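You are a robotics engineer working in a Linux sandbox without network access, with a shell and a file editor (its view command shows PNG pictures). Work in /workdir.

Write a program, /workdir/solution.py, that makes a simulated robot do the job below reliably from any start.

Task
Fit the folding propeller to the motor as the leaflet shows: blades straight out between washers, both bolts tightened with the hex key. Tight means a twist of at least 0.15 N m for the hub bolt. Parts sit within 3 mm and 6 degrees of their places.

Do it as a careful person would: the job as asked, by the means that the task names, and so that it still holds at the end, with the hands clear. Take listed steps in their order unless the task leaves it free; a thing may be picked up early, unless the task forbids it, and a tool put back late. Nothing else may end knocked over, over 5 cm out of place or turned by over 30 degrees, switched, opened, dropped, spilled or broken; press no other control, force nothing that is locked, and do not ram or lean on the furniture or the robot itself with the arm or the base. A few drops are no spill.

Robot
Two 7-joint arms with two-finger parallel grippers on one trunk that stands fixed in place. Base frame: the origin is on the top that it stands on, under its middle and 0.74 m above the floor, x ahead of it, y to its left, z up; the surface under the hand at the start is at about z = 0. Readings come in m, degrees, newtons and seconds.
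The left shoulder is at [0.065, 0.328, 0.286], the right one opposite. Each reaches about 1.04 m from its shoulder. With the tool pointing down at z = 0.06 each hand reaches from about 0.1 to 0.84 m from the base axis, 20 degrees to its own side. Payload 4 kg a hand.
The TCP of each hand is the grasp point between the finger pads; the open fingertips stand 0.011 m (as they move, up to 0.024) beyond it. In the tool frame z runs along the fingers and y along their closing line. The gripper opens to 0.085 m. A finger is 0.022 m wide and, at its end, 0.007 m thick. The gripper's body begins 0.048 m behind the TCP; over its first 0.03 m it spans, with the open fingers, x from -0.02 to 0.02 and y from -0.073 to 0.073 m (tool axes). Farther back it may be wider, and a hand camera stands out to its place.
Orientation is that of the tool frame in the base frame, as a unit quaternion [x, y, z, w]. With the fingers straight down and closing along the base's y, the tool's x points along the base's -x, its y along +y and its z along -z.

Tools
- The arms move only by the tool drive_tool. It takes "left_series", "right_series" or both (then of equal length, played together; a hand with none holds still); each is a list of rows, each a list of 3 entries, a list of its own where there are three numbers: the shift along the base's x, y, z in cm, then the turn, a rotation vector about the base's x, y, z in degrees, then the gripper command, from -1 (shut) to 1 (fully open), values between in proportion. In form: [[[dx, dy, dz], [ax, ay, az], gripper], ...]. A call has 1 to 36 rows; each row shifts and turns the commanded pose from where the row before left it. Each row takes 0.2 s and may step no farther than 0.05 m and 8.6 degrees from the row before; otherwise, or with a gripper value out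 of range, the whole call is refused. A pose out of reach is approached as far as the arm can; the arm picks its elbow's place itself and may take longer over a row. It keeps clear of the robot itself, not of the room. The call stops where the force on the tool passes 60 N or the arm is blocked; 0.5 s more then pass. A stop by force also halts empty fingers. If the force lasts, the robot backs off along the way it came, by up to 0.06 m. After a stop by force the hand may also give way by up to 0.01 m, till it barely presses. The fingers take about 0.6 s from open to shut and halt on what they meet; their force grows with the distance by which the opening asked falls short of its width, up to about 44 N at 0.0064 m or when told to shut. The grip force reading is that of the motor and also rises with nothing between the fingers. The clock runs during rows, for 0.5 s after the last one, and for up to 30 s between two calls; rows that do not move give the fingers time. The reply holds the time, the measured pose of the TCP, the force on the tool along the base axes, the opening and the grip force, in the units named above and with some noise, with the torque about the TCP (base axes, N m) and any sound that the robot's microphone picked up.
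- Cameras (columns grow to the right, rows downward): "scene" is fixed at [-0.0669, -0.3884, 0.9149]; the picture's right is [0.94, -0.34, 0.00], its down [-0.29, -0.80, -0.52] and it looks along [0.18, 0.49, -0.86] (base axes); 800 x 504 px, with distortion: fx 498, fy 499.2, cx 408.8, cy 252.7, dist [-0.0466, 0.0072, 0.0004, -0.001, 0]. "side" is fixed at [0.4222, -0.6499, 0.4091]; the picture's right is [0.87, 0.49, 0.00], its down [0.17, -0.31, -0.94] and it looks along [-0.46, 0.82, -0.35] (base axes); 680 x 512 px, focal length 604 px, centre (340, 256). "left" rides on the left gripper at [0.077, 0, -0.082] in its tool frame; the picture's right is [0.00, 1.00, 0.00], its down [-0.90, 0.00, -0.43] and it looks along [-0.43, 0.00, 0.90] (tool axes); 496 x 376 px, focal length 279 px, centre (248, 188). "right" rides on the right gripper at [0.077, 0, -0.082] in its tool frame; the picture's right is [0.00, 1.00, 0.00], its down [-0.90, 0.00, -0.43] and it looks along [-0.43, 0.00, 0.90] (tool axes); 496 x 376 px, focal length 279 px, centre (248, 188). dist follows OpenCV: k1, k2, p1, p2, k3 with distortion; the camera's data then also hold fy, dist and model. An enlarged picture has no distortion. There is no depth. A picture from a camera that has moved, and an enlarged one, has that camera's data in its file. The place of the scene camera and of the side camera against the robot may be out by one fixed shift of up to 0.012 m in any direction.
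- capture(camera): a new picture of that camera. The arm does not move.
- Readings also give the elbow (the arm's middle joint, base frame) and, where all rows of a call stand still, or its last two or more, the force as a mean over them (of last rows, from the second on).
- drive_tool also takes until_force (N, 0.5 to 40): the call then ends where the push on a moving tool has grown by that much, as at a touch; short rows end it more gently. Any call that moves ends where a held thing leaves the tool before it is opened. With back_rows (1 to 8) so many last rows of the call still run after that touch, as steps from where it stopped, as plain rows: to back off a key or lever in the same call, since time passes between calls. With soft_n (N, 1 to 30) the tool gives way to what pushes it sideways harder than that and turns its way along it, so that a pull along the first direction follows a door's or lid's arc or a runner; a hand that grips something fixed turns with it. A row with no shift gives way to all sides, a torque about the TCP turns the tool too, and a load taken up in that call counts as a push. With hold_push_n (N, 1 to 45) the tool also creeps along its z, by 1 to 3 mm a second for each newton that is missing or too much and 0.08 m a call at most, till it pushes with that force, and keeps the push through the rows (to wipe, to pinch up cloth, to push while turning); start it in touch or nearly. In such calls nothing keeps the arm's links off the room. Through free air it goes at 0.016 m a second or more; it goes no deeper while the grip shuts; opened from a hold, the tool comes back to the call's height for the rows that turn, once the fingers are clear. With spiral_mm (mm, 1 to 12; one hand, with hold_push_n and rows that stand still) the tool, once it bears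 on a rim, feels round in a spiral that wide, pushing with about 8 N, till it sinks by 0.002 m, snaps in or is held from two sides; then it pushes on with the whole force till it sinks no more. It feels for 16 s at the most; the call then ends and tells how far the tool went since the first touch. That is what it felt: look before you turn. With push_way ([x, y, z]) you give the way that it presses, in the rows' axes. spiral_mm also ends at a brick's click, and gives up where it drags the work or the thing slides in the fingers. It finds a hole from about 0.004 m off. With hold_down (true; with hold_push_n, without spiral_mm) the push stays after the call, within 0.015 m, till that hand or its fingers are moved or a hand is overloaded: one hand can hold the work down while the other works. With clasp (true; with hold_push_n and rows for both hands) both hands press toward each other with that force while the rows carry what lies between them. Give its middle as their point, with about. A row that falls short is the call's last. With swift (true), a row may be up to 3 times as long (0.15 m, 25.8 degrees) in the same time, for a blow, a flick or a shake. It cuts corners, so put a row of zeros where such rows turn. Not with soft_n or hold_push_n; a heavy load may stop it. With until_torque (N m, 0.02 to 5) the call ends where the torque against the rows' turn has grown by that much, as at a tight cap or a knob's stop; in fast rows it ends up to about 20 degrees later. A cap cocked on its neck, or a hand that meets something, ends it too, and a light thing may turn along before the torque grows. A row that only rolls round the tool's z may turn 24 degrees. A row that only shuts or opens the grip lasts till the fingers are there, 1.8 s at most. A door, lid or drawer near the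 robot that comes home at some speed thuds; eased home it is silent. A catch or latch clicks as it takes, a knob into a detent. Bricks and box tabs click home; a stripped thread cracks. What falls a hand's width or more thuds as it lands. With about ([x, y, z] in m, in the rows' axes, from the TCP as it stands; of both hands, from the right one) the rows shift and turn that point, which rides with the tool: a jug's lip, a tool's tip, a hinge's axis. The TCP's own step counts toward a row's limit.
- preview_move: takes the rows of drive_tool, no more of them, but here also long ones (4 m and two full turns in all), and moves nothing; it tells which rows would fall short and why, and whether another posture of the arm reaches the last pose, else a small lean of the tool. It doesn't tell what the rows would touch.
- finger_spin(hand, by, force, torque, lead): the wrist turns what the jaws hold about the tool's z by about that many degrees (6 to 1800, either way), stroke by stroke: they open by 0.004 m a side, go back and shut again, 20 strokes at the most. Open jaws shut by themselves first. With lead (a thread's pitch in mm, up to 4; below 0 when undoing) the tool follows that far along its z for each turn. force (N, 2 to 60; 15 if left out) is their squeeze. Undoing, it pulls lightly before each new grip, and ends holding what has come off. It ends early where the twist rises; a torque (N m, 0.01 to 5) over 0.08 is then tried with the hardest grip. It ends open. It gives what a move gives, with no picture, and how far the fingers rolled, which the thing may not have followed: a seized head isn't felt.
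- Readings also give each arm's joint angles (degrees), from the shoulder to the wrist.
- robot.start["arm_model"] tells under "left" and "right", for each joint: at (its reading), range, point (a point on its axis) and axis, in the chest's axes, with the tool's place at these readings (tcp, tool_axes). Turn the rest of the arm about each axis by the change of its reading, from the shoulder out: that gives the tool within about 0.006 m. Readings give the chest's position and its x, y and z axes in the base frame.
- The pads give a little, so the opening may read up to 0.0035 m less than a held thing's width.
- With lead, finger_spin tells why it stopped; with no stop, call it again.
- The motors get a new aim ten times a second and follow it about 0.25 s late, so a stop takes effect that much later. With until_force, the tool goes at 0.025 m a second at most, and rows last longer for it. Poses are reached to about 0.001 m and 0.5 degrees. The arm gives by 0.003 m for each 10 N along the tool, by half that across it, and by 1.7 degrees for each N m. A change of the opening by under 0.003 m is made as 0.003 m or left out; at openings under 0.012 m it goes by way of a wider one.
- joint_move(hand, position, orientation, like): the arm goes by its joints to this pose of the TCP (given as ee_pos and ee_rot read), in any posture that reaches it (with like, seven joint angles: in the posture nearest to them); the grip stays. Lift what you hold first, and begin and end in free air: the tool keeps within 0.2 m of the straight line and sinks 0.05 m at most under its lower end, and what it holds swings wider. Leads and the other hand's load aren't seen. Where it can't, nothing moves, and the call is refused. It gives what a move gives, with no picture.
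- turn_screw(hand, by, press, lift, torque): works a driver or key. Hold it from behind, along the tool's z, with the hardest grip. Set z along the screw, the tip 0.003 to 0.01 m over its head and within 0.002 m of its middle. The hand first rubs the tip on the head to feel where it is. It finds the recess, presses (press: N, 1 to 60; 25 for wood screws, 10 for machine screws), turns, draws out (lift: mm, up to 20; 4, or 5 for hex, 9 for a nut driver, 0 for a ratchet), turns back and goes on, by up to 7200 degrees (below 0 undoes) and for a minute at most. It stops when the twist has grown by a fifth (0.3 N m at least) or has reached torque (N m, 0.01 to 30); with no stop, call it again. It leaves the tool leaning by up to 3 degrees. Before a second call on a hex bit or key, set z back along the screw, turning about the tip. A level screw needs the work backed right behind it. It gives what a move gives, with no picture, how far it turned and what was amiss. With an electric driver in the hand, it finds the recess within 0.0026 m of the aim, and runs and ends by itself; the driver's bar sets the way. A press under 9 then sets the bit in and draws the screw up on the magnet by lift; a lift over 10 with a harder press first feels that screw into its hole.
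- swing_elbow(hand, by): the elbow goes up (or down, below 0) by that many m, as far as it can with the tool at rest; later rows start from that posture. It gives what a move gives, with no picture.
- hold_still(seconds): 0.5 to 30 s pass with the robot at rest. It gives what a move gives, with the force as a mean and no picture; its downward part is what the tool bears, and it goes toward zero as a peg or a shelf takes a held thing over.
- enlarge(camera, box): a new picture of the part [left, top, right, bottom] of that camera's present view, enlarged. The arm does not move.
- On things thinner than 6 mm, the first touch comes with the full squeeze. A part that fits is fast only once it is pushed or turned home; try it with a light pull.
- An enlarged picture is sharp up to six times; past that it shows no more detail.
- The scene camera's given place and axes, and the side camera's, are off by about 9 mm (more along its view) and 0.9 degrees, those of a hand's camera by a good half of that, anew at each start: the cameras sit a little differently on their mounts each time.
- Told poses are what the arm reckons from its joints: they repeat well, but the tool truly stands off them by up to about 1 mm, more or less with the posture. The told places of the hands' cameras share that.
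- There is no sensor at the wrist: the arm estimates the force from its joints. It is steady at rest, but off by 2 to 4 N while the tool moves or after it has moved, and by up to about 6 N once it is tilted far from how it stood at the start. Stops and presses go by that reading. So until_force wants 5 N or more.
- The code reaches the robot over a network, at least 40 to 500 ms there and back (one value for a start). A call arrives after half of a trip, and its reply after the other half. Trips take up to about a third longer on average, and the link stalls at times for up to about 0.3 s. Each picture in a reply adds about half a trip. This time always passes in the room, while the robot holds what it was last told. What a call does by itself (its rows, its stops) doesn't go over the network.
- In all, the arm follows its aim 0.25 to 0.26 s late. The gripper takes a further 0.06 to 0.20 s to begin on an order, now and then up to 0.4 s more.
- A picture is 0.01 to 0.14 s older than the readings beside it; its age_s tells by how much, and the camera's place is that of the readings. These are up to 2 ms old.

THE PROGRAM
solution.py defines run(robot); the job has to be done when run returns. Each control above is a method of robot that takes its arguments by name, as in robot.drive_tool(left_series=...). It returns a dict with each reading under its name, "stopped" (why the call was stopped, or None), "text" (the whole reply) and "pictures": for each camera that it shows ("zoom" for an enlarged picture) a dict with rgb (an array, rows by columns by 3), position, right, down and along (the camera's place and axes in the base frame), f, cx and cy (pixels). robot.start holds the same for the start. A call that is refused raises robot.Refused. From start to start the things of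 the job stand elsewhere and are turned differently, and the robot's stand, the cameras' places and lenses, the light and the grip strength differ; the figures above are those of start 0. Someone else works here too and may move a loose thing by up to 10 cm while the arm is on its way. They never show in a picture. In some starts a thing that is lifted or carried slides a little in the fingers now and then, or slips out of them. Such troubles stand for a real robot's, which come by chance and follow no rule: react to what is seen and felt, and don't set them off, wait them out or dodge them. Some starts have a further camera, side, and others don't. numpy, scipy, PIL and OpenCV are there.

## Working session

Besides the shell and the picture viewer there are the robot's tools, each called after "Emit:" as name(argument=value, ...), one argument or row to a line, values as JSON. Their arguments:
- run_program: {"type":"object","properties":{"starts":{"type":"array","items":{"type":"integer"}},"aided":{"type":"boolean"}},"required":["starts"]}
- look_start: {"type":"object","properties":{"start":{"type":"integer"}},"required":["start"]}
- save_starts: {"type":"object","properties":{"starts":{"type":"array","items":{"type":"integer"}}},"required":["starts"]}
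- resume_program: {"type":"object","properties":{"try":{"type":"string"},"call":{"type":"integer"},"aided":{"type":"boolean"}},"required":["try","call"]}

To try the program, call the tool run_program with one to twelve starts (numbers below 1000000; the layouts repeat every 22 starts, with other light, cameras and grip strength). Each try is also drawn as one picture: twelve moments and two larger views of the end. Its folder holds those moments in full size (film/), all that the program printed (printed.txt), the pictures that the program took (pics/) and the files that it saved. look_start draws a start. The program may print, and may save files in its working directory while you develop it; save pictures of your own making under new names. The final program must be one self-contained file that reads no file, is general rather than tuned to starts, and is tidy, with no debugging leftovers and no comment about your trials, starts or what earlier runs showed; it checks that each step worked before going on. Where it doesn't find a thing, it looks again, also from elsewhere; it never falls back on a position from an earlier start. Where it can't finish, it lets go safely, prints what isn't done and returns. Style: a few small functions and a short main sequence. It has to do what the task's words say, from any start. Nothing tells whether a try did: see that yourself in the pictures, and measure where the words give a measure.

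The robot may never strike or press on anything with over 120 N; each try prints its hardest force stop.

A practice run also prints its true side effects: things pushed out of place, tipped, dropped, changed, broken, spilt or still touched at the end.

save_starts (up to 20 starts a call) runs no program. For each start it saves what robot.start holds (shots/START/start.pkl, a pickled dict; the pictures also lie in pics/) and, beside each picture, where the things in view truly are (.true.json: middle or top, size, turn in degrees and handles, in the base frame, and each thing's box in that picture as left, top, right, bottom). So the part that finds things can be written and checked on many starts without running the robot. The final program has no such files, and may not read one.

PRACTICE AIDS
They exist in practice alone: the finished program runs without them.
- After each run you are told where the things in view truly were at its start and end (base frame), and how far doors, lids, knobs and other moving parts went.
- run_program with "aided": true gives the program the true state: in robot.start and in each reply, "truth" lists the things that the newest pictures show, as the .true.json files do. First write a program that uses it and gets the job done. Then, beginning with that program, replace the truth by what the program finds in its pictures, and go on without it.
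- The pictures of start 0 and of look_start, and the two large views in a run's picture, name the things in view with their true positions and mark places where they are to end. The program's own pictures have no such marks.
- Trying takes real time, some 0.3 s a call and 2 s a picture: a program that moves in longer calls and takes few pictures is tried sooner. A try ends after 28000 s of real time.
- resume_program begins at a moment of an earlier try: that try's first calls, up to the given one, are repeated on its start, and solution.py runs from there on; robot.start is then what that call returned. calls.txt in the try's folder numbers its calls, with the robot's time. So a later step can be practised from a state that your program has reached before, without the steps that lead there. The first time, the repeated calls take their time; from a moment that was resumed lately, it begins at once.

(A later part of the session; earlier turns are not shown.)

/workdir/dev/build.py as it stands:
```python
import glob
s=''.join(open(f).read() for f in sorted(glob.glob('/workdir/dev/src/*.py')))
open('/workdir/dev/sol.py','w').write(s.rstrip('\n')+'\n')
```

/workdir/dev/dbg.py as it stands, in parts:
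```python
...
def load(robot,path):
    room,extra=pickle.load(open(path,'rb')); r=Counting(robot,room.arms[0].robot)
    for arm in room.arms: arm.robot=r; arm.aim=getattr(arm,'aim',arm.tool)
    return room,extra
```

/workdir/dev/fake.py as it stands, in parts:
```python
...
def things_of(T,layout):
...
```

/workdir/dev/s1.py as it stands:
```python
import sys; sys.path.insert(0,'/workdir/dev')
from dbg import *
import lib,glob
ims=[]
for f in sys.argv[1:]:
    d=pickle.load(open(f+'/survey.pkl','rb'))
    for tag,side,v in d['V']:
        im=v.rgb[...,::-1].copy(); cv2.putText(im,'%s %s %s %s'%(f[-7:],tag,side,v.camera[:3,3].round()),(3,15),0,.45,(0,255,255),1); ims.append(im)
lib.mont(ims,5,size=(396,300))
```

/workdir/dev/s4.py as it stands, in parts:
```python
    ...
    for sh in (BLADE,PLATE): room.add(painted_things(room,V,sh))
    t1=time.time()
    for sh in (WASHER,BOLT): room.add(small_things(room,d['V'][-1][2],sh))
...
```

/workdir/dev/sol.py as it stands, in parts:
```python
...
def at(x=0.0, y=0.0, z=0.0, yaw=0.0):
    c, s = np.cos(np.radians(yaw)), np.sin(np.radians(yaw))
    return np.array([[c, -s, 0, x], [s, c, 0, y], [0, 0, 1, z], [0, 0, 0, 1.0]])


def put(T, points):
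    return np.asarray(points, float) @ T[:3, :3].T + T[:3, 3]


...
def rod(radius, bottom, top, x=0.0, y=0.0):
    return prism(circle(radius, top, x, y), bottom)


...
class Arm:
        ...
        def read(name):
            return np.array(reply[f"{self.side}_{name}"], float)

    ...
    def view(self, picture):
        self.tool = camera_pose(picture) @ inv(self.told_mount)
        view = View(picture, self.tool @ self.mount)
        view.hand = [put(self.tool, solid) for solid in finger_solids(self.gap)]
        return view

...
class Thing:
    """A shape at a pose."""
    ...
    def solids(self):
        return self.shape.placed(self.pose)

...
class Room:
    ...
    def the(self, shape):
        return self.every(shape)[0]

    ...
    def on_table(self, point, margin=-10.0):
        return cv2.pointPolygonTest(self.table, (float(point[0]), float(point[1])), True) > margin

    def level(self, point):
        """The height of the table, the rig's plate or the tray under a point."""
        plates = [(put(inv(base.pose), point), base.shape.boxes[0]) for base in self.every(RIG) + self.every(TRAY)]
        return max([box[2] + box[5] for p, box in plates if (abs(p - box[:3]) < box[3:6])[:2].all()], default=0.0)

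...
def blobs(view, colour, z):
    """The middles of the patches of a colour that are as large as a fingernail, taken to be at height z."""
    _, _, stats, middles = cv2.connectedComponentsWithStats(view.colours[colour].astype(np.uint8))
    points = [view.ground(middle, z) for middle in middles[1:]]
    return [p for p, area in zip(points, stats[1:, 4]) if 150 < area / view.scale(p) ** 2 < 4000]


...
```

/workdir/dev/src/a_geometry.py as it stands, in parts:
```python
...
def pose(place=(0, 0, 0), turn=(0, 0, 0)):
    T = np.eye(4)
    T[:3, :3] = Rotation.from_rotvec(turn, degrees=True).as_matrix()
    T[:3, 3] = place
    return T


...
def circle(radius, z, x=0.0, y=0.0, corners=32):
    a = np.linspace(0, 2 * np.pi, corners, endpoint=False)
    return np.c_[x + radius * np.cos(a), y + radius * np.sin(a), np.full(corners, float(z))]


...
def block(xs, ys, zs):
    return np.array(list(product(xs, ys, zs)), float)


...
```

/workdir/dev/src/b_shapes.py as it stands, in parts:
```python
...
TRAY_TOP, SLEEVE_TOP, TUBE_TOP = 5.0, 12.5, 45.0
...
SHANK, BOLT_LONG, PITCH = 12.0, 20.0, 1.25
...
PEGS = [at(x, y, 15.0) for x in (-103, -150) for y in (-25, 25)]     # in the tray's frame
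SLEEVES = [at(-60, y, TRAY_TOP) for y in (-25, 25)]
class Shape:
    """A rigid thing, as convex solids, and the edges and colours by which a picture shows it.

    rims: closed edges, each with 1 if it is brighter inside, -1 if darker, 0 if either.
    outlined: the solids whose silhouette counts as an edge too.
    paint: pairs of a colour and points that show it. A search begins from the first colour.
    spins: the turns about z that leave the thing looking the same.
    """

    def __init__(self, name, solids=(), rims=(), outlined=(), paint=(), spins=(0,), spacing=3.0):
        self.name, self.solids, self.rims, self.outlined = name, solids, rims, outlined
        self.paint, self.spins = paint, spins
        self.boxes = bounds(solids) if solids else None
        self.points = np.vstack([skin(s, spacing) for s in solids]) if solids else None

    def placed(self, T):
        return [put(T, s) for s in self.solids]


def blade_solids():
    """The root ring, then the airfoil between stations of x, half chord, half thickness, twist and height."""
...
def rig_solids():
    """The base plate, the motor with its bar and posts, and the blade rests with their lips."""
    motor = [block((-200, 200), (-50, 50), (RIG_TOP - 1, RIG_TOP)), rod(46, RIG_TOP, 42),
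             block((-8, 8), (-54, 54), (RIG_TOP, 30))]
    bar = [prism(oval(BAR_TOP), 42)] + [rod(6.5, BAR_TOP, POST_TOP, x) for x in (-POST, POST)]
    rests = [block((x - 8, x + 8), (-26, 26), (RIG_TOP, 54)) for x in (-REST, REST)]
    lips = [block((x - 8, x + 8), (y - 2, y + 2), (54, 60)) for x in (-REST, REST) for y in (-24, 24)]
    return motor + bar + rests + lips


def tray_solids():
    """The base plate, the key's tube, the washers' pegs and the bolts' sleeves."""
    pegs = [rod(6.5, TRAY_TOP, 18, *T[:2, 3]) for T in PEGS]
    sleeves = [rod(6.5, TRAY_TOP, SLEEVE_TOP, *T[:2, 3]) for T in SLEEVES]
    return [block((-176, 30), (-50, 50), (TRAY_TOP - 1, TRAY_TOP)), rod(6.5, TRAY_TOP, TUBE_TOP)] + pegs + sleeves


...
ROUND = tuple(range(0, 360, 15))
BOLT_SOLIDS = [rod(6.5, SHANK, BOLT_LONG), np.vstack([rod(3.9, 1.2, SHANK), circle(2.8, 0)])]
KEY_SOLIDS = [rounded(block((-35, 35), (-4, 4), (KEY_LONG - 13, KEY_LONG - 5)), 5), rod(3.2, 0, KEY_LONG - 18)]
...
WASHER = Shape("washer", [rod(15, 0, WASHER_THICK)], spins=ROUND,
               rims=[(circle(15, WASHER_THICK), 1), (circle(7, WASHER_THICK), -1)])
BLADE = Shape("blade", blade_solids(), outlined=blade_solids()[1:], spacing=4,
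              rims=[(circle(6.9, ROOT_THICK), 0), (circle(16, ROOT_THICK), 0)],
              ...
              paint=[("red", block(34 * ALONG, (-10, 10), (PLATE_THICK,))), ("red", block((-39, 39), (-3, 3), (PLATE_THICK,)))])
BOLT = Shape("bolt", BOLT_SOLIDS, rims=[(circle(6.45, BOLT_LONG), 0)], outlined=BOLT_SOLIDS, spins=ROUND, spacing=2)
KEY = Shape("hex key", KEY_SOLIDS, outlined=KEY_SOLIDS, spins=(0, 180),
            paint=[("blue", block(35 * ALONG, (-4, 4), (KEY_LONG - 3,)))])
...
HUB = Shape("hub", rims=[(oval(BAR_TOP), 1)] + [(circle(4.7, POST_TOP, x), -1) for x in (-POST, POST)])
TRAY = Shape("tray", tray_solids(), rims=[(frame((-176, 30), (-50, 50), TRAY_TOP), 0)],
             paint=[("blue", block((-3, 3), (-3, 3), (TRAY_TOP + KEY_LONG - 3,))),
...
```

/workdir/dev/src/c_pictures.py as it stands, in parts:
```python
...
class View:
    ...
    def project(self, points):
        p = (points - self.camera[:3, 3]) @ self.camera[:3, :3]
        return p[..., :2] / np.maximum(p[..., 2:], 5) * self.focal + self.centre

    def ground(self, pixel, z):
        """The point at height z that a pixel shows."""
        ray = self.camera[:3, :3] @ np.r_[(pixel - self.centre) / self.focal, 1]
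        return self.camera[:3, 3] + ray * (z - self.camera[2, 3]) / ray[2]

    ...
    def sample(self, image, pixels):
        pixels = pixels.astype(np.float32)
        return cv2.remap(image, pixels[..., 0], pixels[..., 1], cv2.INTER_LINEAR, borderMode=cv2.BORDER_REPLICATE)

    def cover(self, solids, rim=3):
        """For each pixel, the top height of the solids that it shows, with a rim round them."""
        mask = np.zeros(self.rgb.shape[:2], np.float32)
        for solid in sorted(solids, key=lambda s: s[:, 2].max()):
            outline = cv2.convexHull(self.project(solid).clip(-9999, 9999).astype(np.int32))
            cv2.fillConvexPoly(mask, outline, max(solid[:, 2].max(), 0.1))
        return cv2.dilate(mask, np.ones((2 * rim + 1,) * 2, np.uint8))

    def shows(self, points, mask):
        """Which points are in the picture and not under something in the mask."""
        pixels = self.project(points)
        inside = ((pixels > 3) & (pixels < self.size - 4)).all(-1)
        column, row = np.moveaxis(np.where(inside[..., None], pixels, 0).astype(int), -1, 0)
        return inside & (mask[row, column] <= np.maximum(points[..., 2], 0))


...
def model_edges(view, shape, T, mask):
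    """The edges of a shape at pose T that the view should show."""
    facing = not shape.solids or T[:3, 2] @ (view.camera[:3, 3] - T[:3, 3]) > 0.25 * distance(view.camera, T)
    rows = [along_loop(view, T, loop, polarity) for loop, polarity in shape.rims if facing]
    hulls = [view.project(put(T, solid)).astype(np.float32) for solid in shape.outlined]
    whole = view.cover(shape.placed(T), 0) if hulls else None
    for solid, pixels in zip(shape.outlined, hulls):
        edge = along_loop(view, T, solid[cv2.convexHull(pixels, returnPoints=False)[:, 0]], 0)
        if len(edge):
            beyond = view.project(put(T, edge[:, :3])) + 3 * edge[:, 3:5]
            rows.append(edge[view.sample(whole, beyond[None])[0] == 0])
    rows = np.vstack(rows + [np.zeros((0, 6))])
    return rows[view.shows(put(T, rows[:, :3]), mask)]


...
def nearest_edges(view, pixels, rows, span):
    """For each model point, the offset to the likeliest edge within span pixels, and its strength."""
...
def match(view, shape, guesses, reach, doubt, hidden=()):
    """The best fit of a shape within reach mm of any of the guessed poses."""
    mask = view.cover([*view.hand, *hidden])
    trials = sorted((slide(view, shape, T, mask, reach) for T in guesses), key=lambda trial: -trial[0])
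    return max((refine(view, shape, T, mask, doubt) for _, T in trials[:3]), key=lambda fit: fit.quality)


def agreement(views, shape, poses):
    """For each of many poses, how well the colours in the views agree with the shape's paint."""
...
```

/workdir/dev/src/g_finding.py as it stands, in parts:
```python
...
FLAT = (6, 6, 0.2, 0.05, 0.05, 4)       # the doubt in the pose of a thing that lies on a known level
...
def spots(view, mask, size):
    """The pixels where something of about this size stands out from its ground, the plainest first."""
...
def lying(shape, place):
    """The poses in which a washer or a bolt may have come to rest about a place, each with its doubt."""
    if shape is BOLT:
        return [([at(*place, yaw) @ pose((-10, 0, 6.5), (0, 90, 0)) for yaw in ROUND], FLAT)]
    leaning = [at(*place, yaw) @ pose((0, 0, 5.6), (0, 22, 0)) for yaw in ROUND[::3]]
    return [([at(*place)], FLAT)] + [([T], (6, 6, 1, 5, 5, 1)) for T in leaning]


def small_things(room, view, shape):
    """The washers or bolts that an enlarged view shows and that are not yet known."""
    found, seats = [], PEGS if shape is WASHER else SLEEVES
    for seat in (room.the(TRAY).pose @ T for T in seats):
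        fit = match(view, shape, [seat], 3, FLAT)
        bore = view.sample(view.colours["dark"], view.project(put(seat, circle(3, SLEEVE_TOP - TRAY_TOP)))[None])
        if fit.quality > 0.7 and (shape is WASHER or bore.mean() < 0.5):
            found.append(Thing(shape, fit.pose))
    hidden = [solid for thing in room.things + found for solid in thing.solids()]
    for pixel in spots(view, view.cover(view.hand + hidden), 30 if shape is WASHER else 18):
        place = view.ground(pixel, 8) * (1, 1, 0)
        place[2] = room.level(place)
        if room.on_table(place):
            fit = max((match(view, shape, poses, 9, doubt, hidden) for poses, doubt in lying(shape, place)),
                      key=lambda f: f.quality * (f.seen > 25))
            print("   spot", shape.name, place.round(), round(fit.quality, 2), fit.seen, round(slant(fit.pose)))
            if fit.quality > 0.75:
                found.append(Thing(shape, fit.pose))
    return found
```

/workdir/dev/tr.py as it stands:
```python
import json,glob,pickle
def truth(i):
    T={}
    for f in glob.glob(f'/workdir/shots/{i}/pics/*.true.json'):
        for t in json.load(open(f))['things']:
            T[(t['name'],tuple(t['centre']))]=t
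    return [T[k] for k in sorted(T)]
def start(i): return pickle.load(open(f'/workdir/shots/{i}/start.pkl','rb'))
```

View /tmp/a.png

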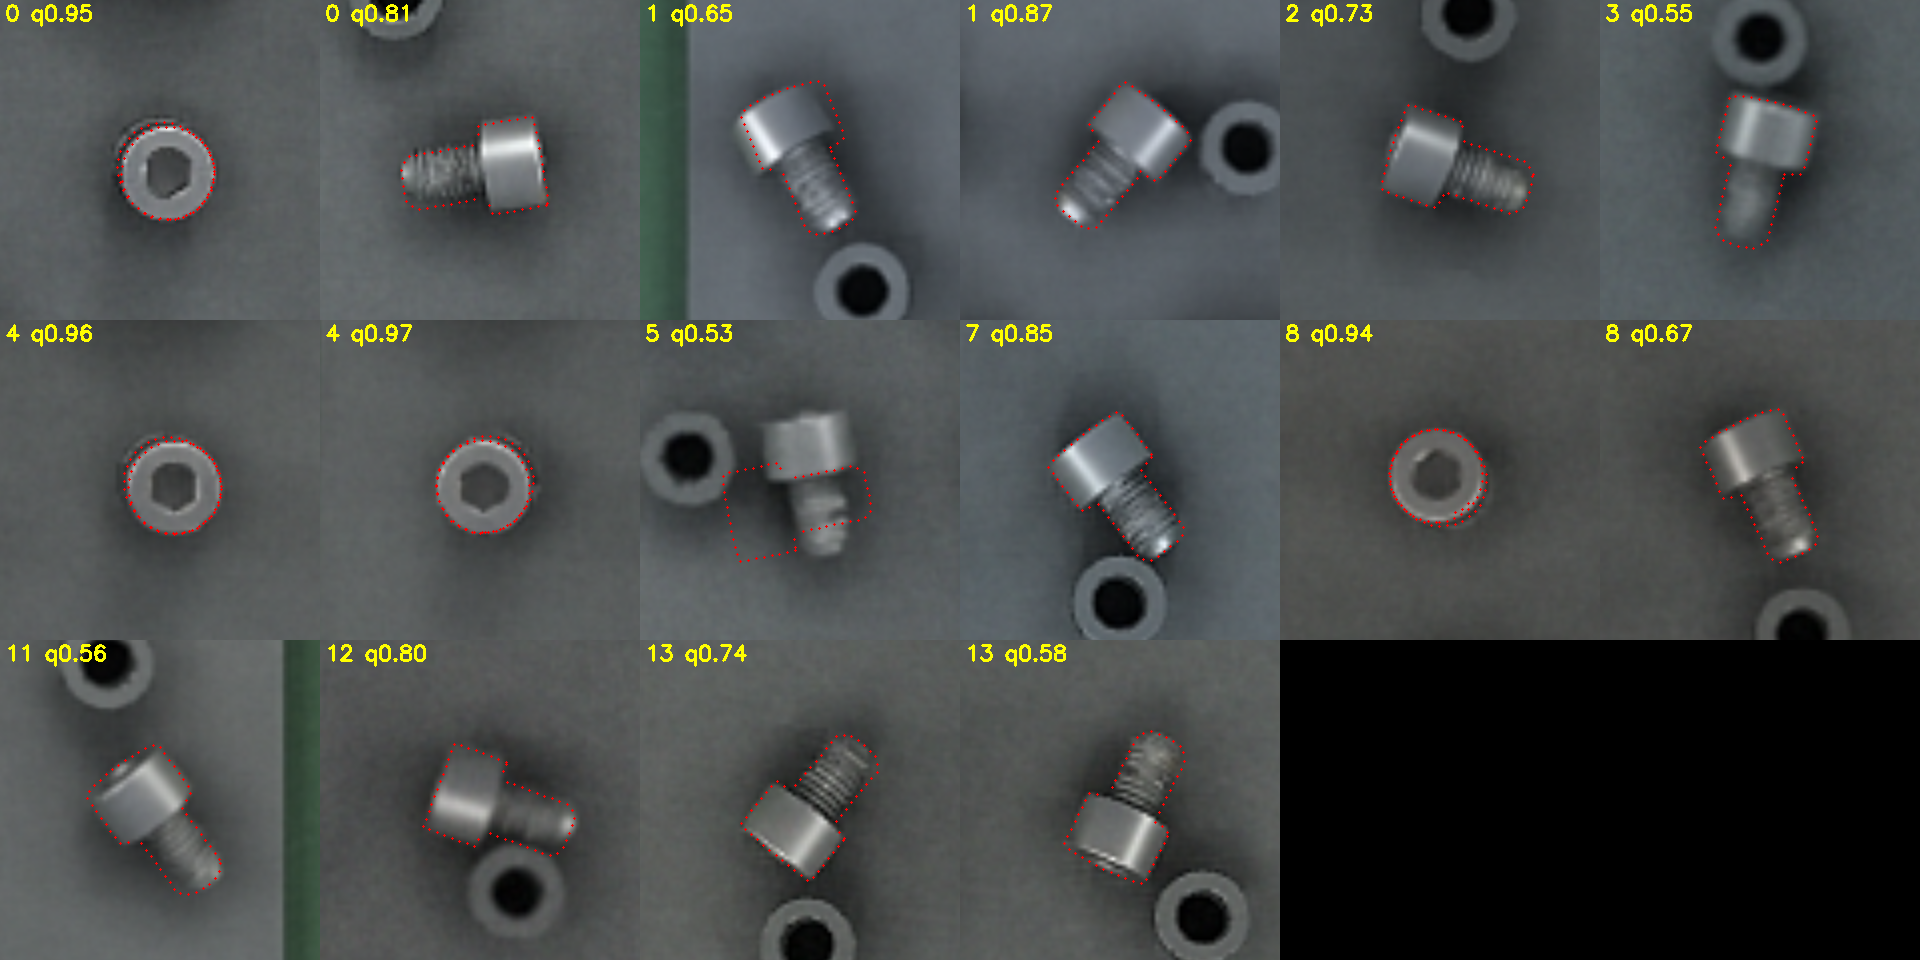

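```bash
cd /workdir/dev; python3 - <<'E'
p='src/b_shapes.py'; s=open(p).read()
s=s.replace("    outlined: the solids whose silhouette counts as an edge too.","    outlined: the solids whose silhouette counts as an edge too, each with the same kind of number.")
s=s.replace("outlined=blade_solids()[1:]","outlined=[(solid, 0) for solid in blade_solids()[1:]]")
s=s.replace('''rims=[(circle(6.45, BOLT_LONG), 0)], outlined=BOLT_SOLIDS, spins=ROUND, spacing=2)''','''outlined=[(solid, 1) for solid in BOLT_SOLIDS], spins=ROUND, spacing=2,
             rims=[(circle(6.45, BOLT_LONG), 0)])''')
s=s.replace("outlined=KEY_SOLIDS","outlined=[(solid, 0) for solid in KEY_SOLIDS]")
s=s.replace("np.vstack([rod(3.9, 1.2, SHANK), circle(2.8, 0)])","np.vstack([rod(3.7, 1.8, SHANK), circle(2.2, 0)])")
s=s.replace('''TRAY = Shape("tray"''','''SLEEVE = Shape("sleeve", rims=[(circle(3.7, SLEEVE_TOP - TRAY_TOP), -1), (circle(6.5, SLEEVE_TOP - TRAY_TOP), 0)])
TRAY = Shape("tray"''')
open(p,'w').write(s)
p='src/c_pictures.py'; s=open(p).read()
s=s.replace("for solid in shape.outlined]","for solid, _ in shape.outlined]").replace("for solid, pixels in zip(shape.outlined, hulls)","for (solid, polarity), pixels in zip(shape.outlined, hulls)").replace("returnPoints=False)[:, 0]], 0)","returnPoints=False)[:, 0]], polarity)")
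s=s.replace('''    def cover(self''','''    def brightness(self, points):
        return self.sample(self.smooth, self.project(points)[None])[0].mean(1)

    def cover(self''')
open(p,'w').write(s)
p='src/g_finding.py'; s=open(p).read()
a=s.index('def small_things')
s=s[:a]+'''def is_empty(view, sleeve):
    """An empty sleeve shows its black bore."""
    top = sleeve @ at(z=SLEEVE_TOP - TRAY_TOP)
    inside = view.brightness(put(top, np.vstack([circle(radius, 0) for radius in (1, 2, 3, 4)])))
    return np.percentile(inside, 20) < 0.65 * np.median(view.brightness(put(top, circle(12, 0))))


def shine(view, T):
    """How much brighter a lying bolt is than the ground round it, as a share of that."""
    inside = view.brightness(put(T, np.vstack([block((0,), (-4, 0, 4), (14, 16, 18)), block((0,), (-2, 0, 2), (3, 6, 9))])))
    around = view.brightness(put(T, np.vstack([block((0,), (-8.5, 8.5), (13, 16, 19)), block((0,), (-6, 6), (3, 6, 9))])))
    return np.median(inside) / np.median(around) - 1


def small_things(room, view, shape):
    """The washers or bolts that an enlarged view shows and that are not yet known."""
    found, seats = [], PEGS if shape is WASHER else SLEEVES
    for seat in (room.the(TRAY).pose @ T for T in seats):
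        fit = match(view, shape, [seat], 3, FLAT)
        if fit.quality > 0.7 and fit.seen > 20 and (shape is WASHER or not is_empty(view, seat)):
            found.append(Thing(shape, fit.pose))
    hidden = [solid for thing in room.things + found for solid in thing.solids()]
    for pixel in spots(view, view.cover(view.hand + hidden), 30 if shape is WASHER else 18):
        place = view.ground(pixel, 8) * (1, 1, 0)
        place[2] = room.level(place)
        if room.on_table(place):
            fit = max((match(view, shape, poses, 9, doubt, hidden) for poses, doubt in lying(shape, place)),
                      key=lambda f: f.quality * (f.seen > 25))
            if shape is BOLT and fit.quality > .4 and fit.seen>25: print("   spot", shape.name, place.round(), round(fit.quality, 2), fit.seen, round(shine(view, fit.pose), 2))
            if fit.seen > 25 and (fit.quality > 0.75 if shape is WASHER else fit.quality > 0.5 and shine(view, fit.pose) > 0.08):
                found.append(Thing(shape, fit.pose))
    return found
'''
open(p,'w').write(s)
E
python3 build.py; sed -i "s/^    t1=time.time()/    t1=time.time(); tr_=room.the(TRAY); tr_.pose=sol.match(d['V'][-1][2],TRAY,[tr_.pose],5,FLAT).pose; d['V'][-1][2].hand+=room.robot_solids()/" s4.py; python3 s4.py ../runs/02[45]_*
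```

```text
   spot bolt [  98. -220.    0.] 0.69 26 0.04
   spot bolt [ 170. -109.    5.] 0.79 52 0.3
   spot bolt [  32. -146.    5.] 0.44 45 0.1
   spot bolt [  65. -226.    0.] 0.41 32 -0.01
   spot bolt [ 42. -47.   0.] 0.41 39 0.24
0 3+3s OK  moto 3.4 -0.4°, tray 3.5 +0.1°, hex  0.9 -0.1°, leaf 4.2 +0.7°, blad 2.2 +0.6°, blad 1.9 +0.3°, clam 0.6 -0.0°, wash 0.8, wash 0.8, wash 0.9, wash 0.8, bolt 0.8, bolt 0.9 +3.7°
   spot bolt [152. 612.   5.] 0.94 52 0.29
   spot bolt [131. 560.   5.] 0.63 52 0.18
   spot bolt [268. 553.   5.] 0.43 53 0.12
   spot bolt [268. 644.   5.] 0.5 44 0.12
   spot bolt [160. 551.   5.] 0.42 53 0.2
1 3+4s OK  moto 2.8 -0.3°, tray 3.5 -0.2°, hex  1.4 -0.2°, leaflet[-32. 328.], blad 1.2 +0.3°, blad 0.3 +0.4°, clam 2.0 +0.2°, wash 0.9, wash 1.0, wash 1.0, wash 1.0, bolt 1.0 +0.4°, bolt 3.1 -13.9°
   spot bolt [165. -80.   5.] 0.74 54 0.4
   spot bolt [  33. -145.    5.] 0.49 45 0.1
   spot bolt [ 42. -46.   0.] 0.48 40 0.26
   spot bolt [143. -51.   5.] 0.42 53 0.27
   spot bolt [ 126. -149.    0.] 0.41 39 0.24
2 3+4s OK  moto 2.0 -0.5°, tray 3.3 +0.0°, hex  1.0 -0.7°, leaf 0.6 +0.7°, blad 1.9 +0.3°, blad 1.5 +0.2°, clam 2.8 +0.4°, wash 1.1, wash 1.3, wash 1.2, wash 1.0, bolt 0.9, bolt 1.4 -4.5°Traceback (most recent call last):
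  File "/workdir/dev/s4.py", line 14, in <module>
    t1=time.time(); tr_=room.the(TRAY); tr_.pose=sol.match(d['V'][-1][2],TRAY,[tr_.pose],5,FLAT).pose; d['V'][-1][2].hand+=room.robot_solids()
                        ~~~~~~~~^^^^^^
  File "/workdir/dev/sol.py", line 684, in the
    return self.every(shape)[0]
           ~~~~~~~~~~~~~~~~~^^^
IndexError: list index out of range
```

```bash
cd /workdir/dev; cat > s6.py <<'E'
from dbg import *
from fake import *
import lib,glob
for f in sorted(glob.glob('../runs/02[45]_*'))[:9]:
    d=pickle.load(open(f+'/survey.pkl','rb')); L=int(f.split('start')[1])%22; true=things_of(d['T'],L); v=d['V'][-1][2]
    tray=[t for t in true if t.shape is TRAY][0].pose; rig=true[-1].pose
    ws=[sol.match(v,WASHER,[tray@p],3,FLAT) for p in PEGS]; off=np.mean([put(inv(tray@p),w.pose[:3,3]) for w,p in zip(ws,PEGS) if w.quality>.8],0)
    o=[]
    for P,n in (([(-176,y,5) for y in range(-30,31,10)],(-1,0,0)),([(x,50,5) for x in range(-140,0,20)],(0,1,0)),([(x,-50,5) for x in range(-140,0,20)],(0,-1,0))):
        P=put(tray,np.array(P)+off); px=v.project(P); nn=v.project(P+tray[:3,:3]@n)-px; sc=norm(nn,axis=1); fo,pw=nearest_edges(v,px,np.c_[P,nn/sc[:,None],0*sc],12); o.append(np.median(fo/sc))
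    V=[v for t,s,v in d['V'] if t=='wide']; e=[]
    for w in V:
      for P,n in (([(30,y,5) for y in range(-30,31,10)],(1,0,0)),):
        P=put(tray,np.array(P)); px=w.project(P)
        if w.shows(P,w.cover(w.hand)).all(): nn=w.project(P+tray[:3,:3]@n)-px; sc=norm(nn,axis=1); fo,pw=nearest_edges(w,px,np.c_[P,nn/sc[:,None],0*sc],5); e.append(np.median(fo/sc))
    print(L,off,np.array(o),np.array(e),agreement(V,TRAY,tray[None]),[len(blobs(w,'blue',124)) for w in V])
E
python3 s6.py; python3 s1.py ../runs/024_start3
```

```text
0 [ 0.81 -0.05  0.02] [3.78 1.88 1.75] [1.11 0.68] [0.97] [0, 1, 2, 1]
1 [0.28 0.97 0.04] [3.67 1.77 1.83] [-2.9] [1.] [1, 0, 0, 0]
2 [1.07 0.48 0.01] [3.54 1.66 1.7 ] [0.44 1.03] [0.98] [0, 1, 2, 1]
3 [-0.22  0.01  0.04] [3.9  1.79 1.62] [-1.25] [1.] [0, 0, 1, 0]
4 [0.23 0.96 0.02] [3.84 1.73 1.64] [-0.93] [1.] [0, 0, 1, 0]
5 [ 0.84 -0.12  0.03] [3.84 1.97 1.61] [0.32 0.06] [0.97] [0, 1, 2, 1]
6 [0.03 0.26 0.03] [3.82 1.94 1.59] [-0.43 -0.23] [0.98] [0, 1, 2, 1]
7 [-0.26  0.28  0.01] [3.63 1.76 1.59] [-3.37 -1.41] [1.] [1, 1, 0, 1]
8 [0.07 0.13 0.03] [3.33 1.73 1.69] [-3.51  0.24] [1.] [2, 1, 0, 1]
```

View /tmp/a.png

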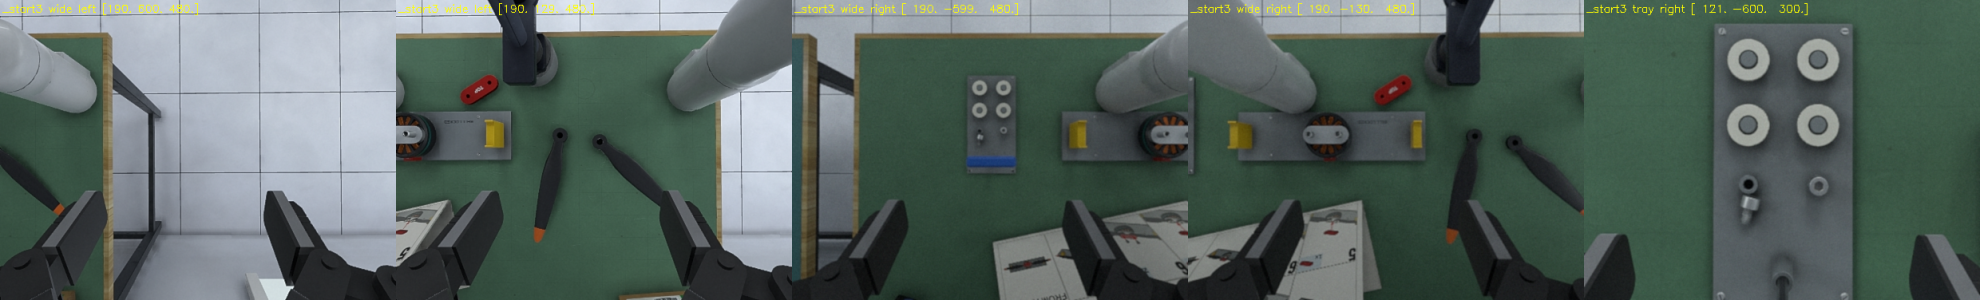

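```bash
cd /workdir/dev; sed -i 's/(-176, 30), (-50, 50)/(-180, 30), (-51.8, 51.8)/g' src/b_shapes.py; python3 build.py; cat > s7.py <<'E'
from dbg import *
from fake import *
import lib,glob
O=[]
for f in sorted(glob.glob('../runs/02[45]_*')):
    d=pickle.load(open(f+'/survey.pkl','rb')); L=int(f.split('start')[1])%22; true=things_of(d['T'],L); rig=true[-1].pose
    v=max([v for t,s,v in d['V'] if t=='wide'],key=lambda v:-abs(v.camera[1,3]-rig[1,3])); o=[]
    for P,n in (([(-200,y,9) for y in (-45,-40,-35,35,40,45)],(-1,0,0)),([(200,y,9) for y in (-45,-40,-35,35,40,45)],(1,0,0)),([(x,50,9) for x in range(-190,200,20)],(0,1,0)),([(x,-50,9) for x in range(-190,200,20)],(0,-1,0))):
        P=put(rig,np.array(P)); px=v.project(P); nn=v.project(P+rig[:3,:3]@n)-px; sc=norm(nn,axis=1); fo,pw=nearest_edges(v,px,np.c_[P,nn/sc[:,None],0*sc],5); o.append(np.median(fo/sc))
    O.append([(o[0]+o[1])/2,(o[2]+o[3])/2])
print(np.median(O,0),np.std(O,0))
E
python3 s7.py; python3 s4.py ../runs/02[45]_* | cut -c1-230
```

```text
[-0.97  1.56] [0.26 0.17]
   spot bolt [  98. -220.    0.] 0.69 26 0.04
   spot bolt [ 170. -109.    5.] 0.8 54 0.3
   spot bolt [  32. -146.    5.] 0.44 57 0.09
   spot bolt [  65. -226.    0.] 0.41 32 -0.01
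   spot bolt [ 42. -47.   0.] 0.41 41 0.24
0 3+3s OK  moto 3.4 -0.4°, tray 1.0 +0.1°, hex  0.9 -0.1°, leaf 4.1 +0.0°, blad 2.2 +0.6°, blad 1.9 +0.3°, clam 0.6 -0.0°, wash 0.8, wash 0.8, wash 0.8, wash 0.8, bolt 0.8, bolt 0.9 +3.6°
   spot bolt [131. 560.   5.] 0.63 52 0.18
   spot bolt [152. 610.   5.] 0.9 51 0.3
   spot bolt [268. 553.   5.] 0.43 53 0.12
   spot bolt [268. 644.   5.] 0.5 44 0.12
   spot bolt [160. 551.   5.] 0.42 53 0.2
1 4+4s OK  moto 2.8 -0.3°, tray 1.1 -0.2°, hex  1.4 -0.2°, leaflet[-32. 328.], blad 1.2 +0.3°, blad 0.3 +0.4°, clam 2.0 +0.2°, wash 0.9, wash 1.0, wash 1.0, wash 1.0, bolt 3.1 -13.9°, bolt 1.0 -0.0°
   spot bolt [165. -80.   5.] 0.74 54 0.4
   spot bolt [  33. -145.    5.] 0.49 45 0.1
   spot bolt [ 42. -46.   0.] 0.46 41 0.26
   spot bolt [143. -51.   5.] 0.42 53 0.27
2 3+4s OK  moto 2.0 -0.5°, tray 1.6 +0.0°, hex  1.0 -0.7°, leaf 0.5 +0.6°, blad 1.9 +0.3°, blad 1.5 +0.2°, clam 2.8 +0.4°, wash 1.1, wash 1.3, wash 1.2, wash 1.0, bolt 0.9, bolt 1.4 -4.6°
   spot bolt [ 159. -624.    5.] 0.79 29 0.33
   spot bolt [  32. -554.    5.] 0.53 47 0.11
   spot bolt [  32. -646.    5.] 0.42 57 0.11
   spot bolt [  81. -551.    5.] 0.43 54 0.19
3 3+4s BAD moto 3.7 +0.8°, tray 0.2 +0.0°, hex  1.0 +0.1°, leaf 0.3 -0.1°, blad 1.4 +0.0°, clam 1.3 +0.4°, wash 0.3, wash 0.3, wash 0.2, wash 0.2, bolt 0.4, bolt 8.5 -1.3°, bolt 113.6 -77.7°
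   spot bolt [  32. -554.    5.] 0.51 45 0.11
   spot bolt [  32. -645.    5.] 0.5 44 0.1
   spot bolt [  82. -648.    5.] 0.42 48 0.07
4 3+3s BAD moto 2.4 +0.2°, tray 1.1 -0.0°, hex  0.9 +0.1°, leaf 3.1 -0.0°, blad 1.7 +0.1°, blad 0.8 +0.7°, clam 1.2 -0.4°, wash 1.0, wash 1.0, wash 1.0, wash 1.0, bolt 0.9, bolt 1.0, bolt 113.3 -76.1°
   spot bolt [ 145. -107.    5.] 0.77 53 0.46
   spot bolt [  32. -146.    5.] 0.5 44 0.09
   spot bolt [ 42. -46.   0.] 0.47 47 0.3
   spot bolt [  78. -149.    5.] 0.46 52 0.17
5 3+3s OK  moto 2.3 -0.4°, tray 1.0 +0.0°, hex  0.3 +0.3°, leaf 2.3 -0.4°, blad 2.0 +0.3°, blad 1.0 +0.3°, clam 2.3 -0.3°, wash 0.8, wash 0.8, wash 0.9, wash 0.9, bolt 0.7, bolt 2.8 +87.4°
   spot bolt [  32. -145.    5.] 0.51 45 0.1
   spot bolt [ 43. -46.   0.] 0.46 41 0.24
   spot bolt [ 127. -149.    5.] 0.46 52 0.27
6 3+4s BAD moto 2.5 -0.3°, tray 0.5 +0.1°, hex  1.3 -0.2°, leaf 1.8 -0.5°, blad 1.5 -0.2°, blad 1.4 -0.1°, clam 0.9 -0.5°, wash 0.4, wash 0.3, wash 0.3, wash 0.2, bolt 0.4, bolt 0.4, bolt 113.1 +76.6°
   spot bolt [136. 121.   5.] 0.9 49 0.3
   spot bolt [269.  54.   5.] 0.49 45 0.1
   spot bolt [269. 145.   5.] 0.47 53 0.14
   spot bolt [218. 149.   5.] 0.43 53 0.17
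7 3+3s OK  moto 3.3 +0.7°, tray 0.4 -0.0°, hex  0.6 -0.3°, leaflet[ -93. -453.], blad 1.0 -0.3°, blad 1.0 -0.1°, clam 0.8 -0.6°, wash 0.7, wash 0.6, wash 0.6, wash 0.6, bolt 0.4, bolt 0.8 -2.4°
   spot bolt [178. 116.   5.] 0.76 54 0.27
   spot bolt [318.  54.   5.] 0.48 46 0.12
   spot bolt [318. 146.   5.] 0.49 53 0.13
   spot bolt [270.  50.   5.] 0.48 52 0.15
8 3+4s BAD moto 1.3 -0.1°, tray 0.7 -0.1°, hex  0.4 -0.2°, leaflet[ -47. -271.], blad 1.5 +0.3°, clam 4.0 +1.1°, wash 0.3, wash 0.4, wash 0.4, wash 0.3, bolt 0.2, bolt 0.4 +3.3°
   spot bolt [317. 105.   5.] 0.49 55 0.15
   spot bolt [318. 196.   5.] 0.48 44 0.13
   spot bolt [239.   4.   0.] 0.41 29 0.0
9 2+3s OK  moto 0.5 +0.2°, tray 1.3 +0.1°, hex  0.6 -0.1°, leaflet[ -15. -286.], blad 1.8 -0.1°, blad 1.8 +0.0°, clam 1.6 +1.0°, wash 0.6, wash 0.7, wash 0.8, wash 0.9, bolt 0.8, bolt 0.7
   spot bolt [ 167. -569.    5.] 0.6 55 0.24
   spot bolt [  34. -555.    5.] 0.49 45 0.12
   spot bolt [  34. -646.    5.] 0.51 43 0.12
   spot bolt [ 156. -550.    5.] 0.42 53 0.22
11 2+3s BAD moto 4.4 +0.5°, tray 3.0 -0.0°, hex  2.2 +0.1°, leaf 6.4 -0.4°, blad 1.4 +0.3°, blad 0.5 -0.2°, clam 2.8 +0.5°, wash 2.4, wash 2.3, wash 2.6, wash 2.5, bolt 2.3, bolt 2.3 -1.0°, bolt 110.5 +76.0°
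   spot bolt [141. 118.   5.] 0.88 42 0.26
   spot bolt [268.  56.   5.] 0.49 45 0.11
   spot bolt [268. 148.   5.] 0.45 55 0.13
   spot bolt [150. 152.   5.] 0.41 51 0.22
   spot bolt [217. 152.   5.] 0.5 54 0.17
   spot bolt [218.  51.   5.] 0.46 52 0.14
12 2+3s OK  moto 2.3 +0.6°, tray 1.8 +0.0°, hex  3.4 +0.1°, leaflet[ -62. -280.], blad 0.3 -0.1°, blad 1.3 +0.1°, clam 2.2 +0.8°, wash 1.3, wash 1.5, wash 1.4, wash 1.6, bolt 1.4, bolt 1.8 -0.5°
   spot bolt [139.  76.   5.] 0.81 53 0.3
   spot bolt [143. 117.   5.] 0.66 53 0.37
   spot bolt [269.  55.   5.] 0.43 44 0.11
   spot bolt [270. 146.   5.] 0.45 55 0.11
   spot bolt [217. 151.   5.] 0.47 49 0.16
13 3+4s OK  moto 1.8 -0.1°, tray 1.1 -0.2°, hex  1.8 -0.4°, leaflet[ -55. -358.], blad 0.6 -0.9°, blad 1.6 -0.6°, clam 1.3 +0.4°, wash 1.6, wash 1.4, wash 1.5, wash 1.3, bolt 1.2 +2.5°, bolt 1.5 -2.7°
   spot bolt [  32. -146.    5.] 0.5 46 0.09
   spot bolt [ 42. -46.   0.] 0.42 48 0.33
   spot bolt [ 79. -52.   5.] 0.41 54 0.26
15 3+3s OK  moto 3.4 -0.3°, tray 0.7 -0.0°, hex  0.7 -0.2°, leaf 1.5 -0.3°, blad 1.5 +0.5°, blad 1.5 +0.5°, clam 1.4 +0.5°, wash 0.3, wash 0.6, wash 0.4, wash 0.4, bolt 0.2, bolt 0.3
   spot bolt [267. 555.   5.] 0.49 45 0.12
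   spot bolt [268. 646.   5.] 0.46 46 0.11
16 2+3s OK  moto 1.0 -0.4°, tray 1.2 -0.1°, hex  1.3 +0.5°, leaf 287.7 -4.8°, blad 1.1 +0.4°, blad 0.8 +0.6°, clam 0.6 -0.6°, wash 0.6, wash 0.7, wash 0.6, wash 0.7, bolt 0.9, bolt 0.9
   spot bolt [  31. -146.    5.] 0.41 54 0.1
   spot bolt [ 43. -46.   0.] 0.49 41 0.22
   spot bolt [ 79. -52.   5.] 0.43 54 0.26
17 3+3s BAD moto 1.3 -0.1°, tray 0.5 -0.0°, hex  0.9 +0.0°, leaf 2.2 +0.2°, blad 1.9 +0.0°, blad 2.4 +0.5°, clam 1.5 -0.3°, wash 0.2, wash 0.3, wash 0.3, wash 0.4, wash 114.9, bolt 0.3, bolt 0.2
   spot bolt [269. 555.   5.] 0.52 42 0.11
   spot bolt [269. 646.   5.] 0.52 44 0.12
18 3+4s BAD moto 0.7 -0.5°, tray 0.2 +0.1°, hex  0.8 +0.3°, leaflet[-56. 371.], blad 1.0 +0.5°, blad 0.9 +0.3°, clam 0.8 -0.5°, wash 0.3, wash 0.3, wash 0.4, wash 0.4, bolt 0.4, bolt 0.2, bolt 113.2 -76.0°, bolt 113.2 +77.1°
   spot bolt [318. 505.   5.] 0.53 43 0.11
   spot bolt [318. 596.   5.] 0.49 45 0.13
19 3+4s BAD moto 2.7 +0.2°, tray 0.7 -0.0°, hex  0.7 +0.2°, leaflet[-31. 317.], blad 1.3 +0.1°, blad 1.4 +0.2°, clam 2.0 -0.9°, wash 0.4, wash 0.4, wash 0.3, wash 0.4, bolt 0.6, bolt 0.5, bolt 112.8 -76.3°
```

```bash
cd /workdir/dev; sed -i 's/(-200, 200), (-50, 50)/(-199.5, 199.5), (-51.7, 51.7)/g' src/b_shapes.py; python3 build.py; python3 s4.py ../runs/025_start1[67] | grep -v spot
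```

```text
16 3+4s OK  moto 0.6 -0.1°, tray 1.2 -0.1°, hex  1.3 +0.3°, leaf 286.6 -4.3°, blad 1.1 +0.3°, blad 0.9 +0.6°, clam 1.8 +0.2°, wash 0.6, wash 0.7, wash 0.6, wash 0.7, bolt 0.9, bolt 0.9
17 3+4s BAD moto 2.1 -0.0°, tray 0.5 -0.0°, hex  0.9 -0.0°, leaf 1.9 +0.1°, blad 1.9 +0.0°, blad 2.3 +0.5°, clam 1.5 -0.3°, wash 0.2, wash 0.3, wash 0.3, wash 0.4, wash 114.9, bolt 0.3, bolt 0.2
```

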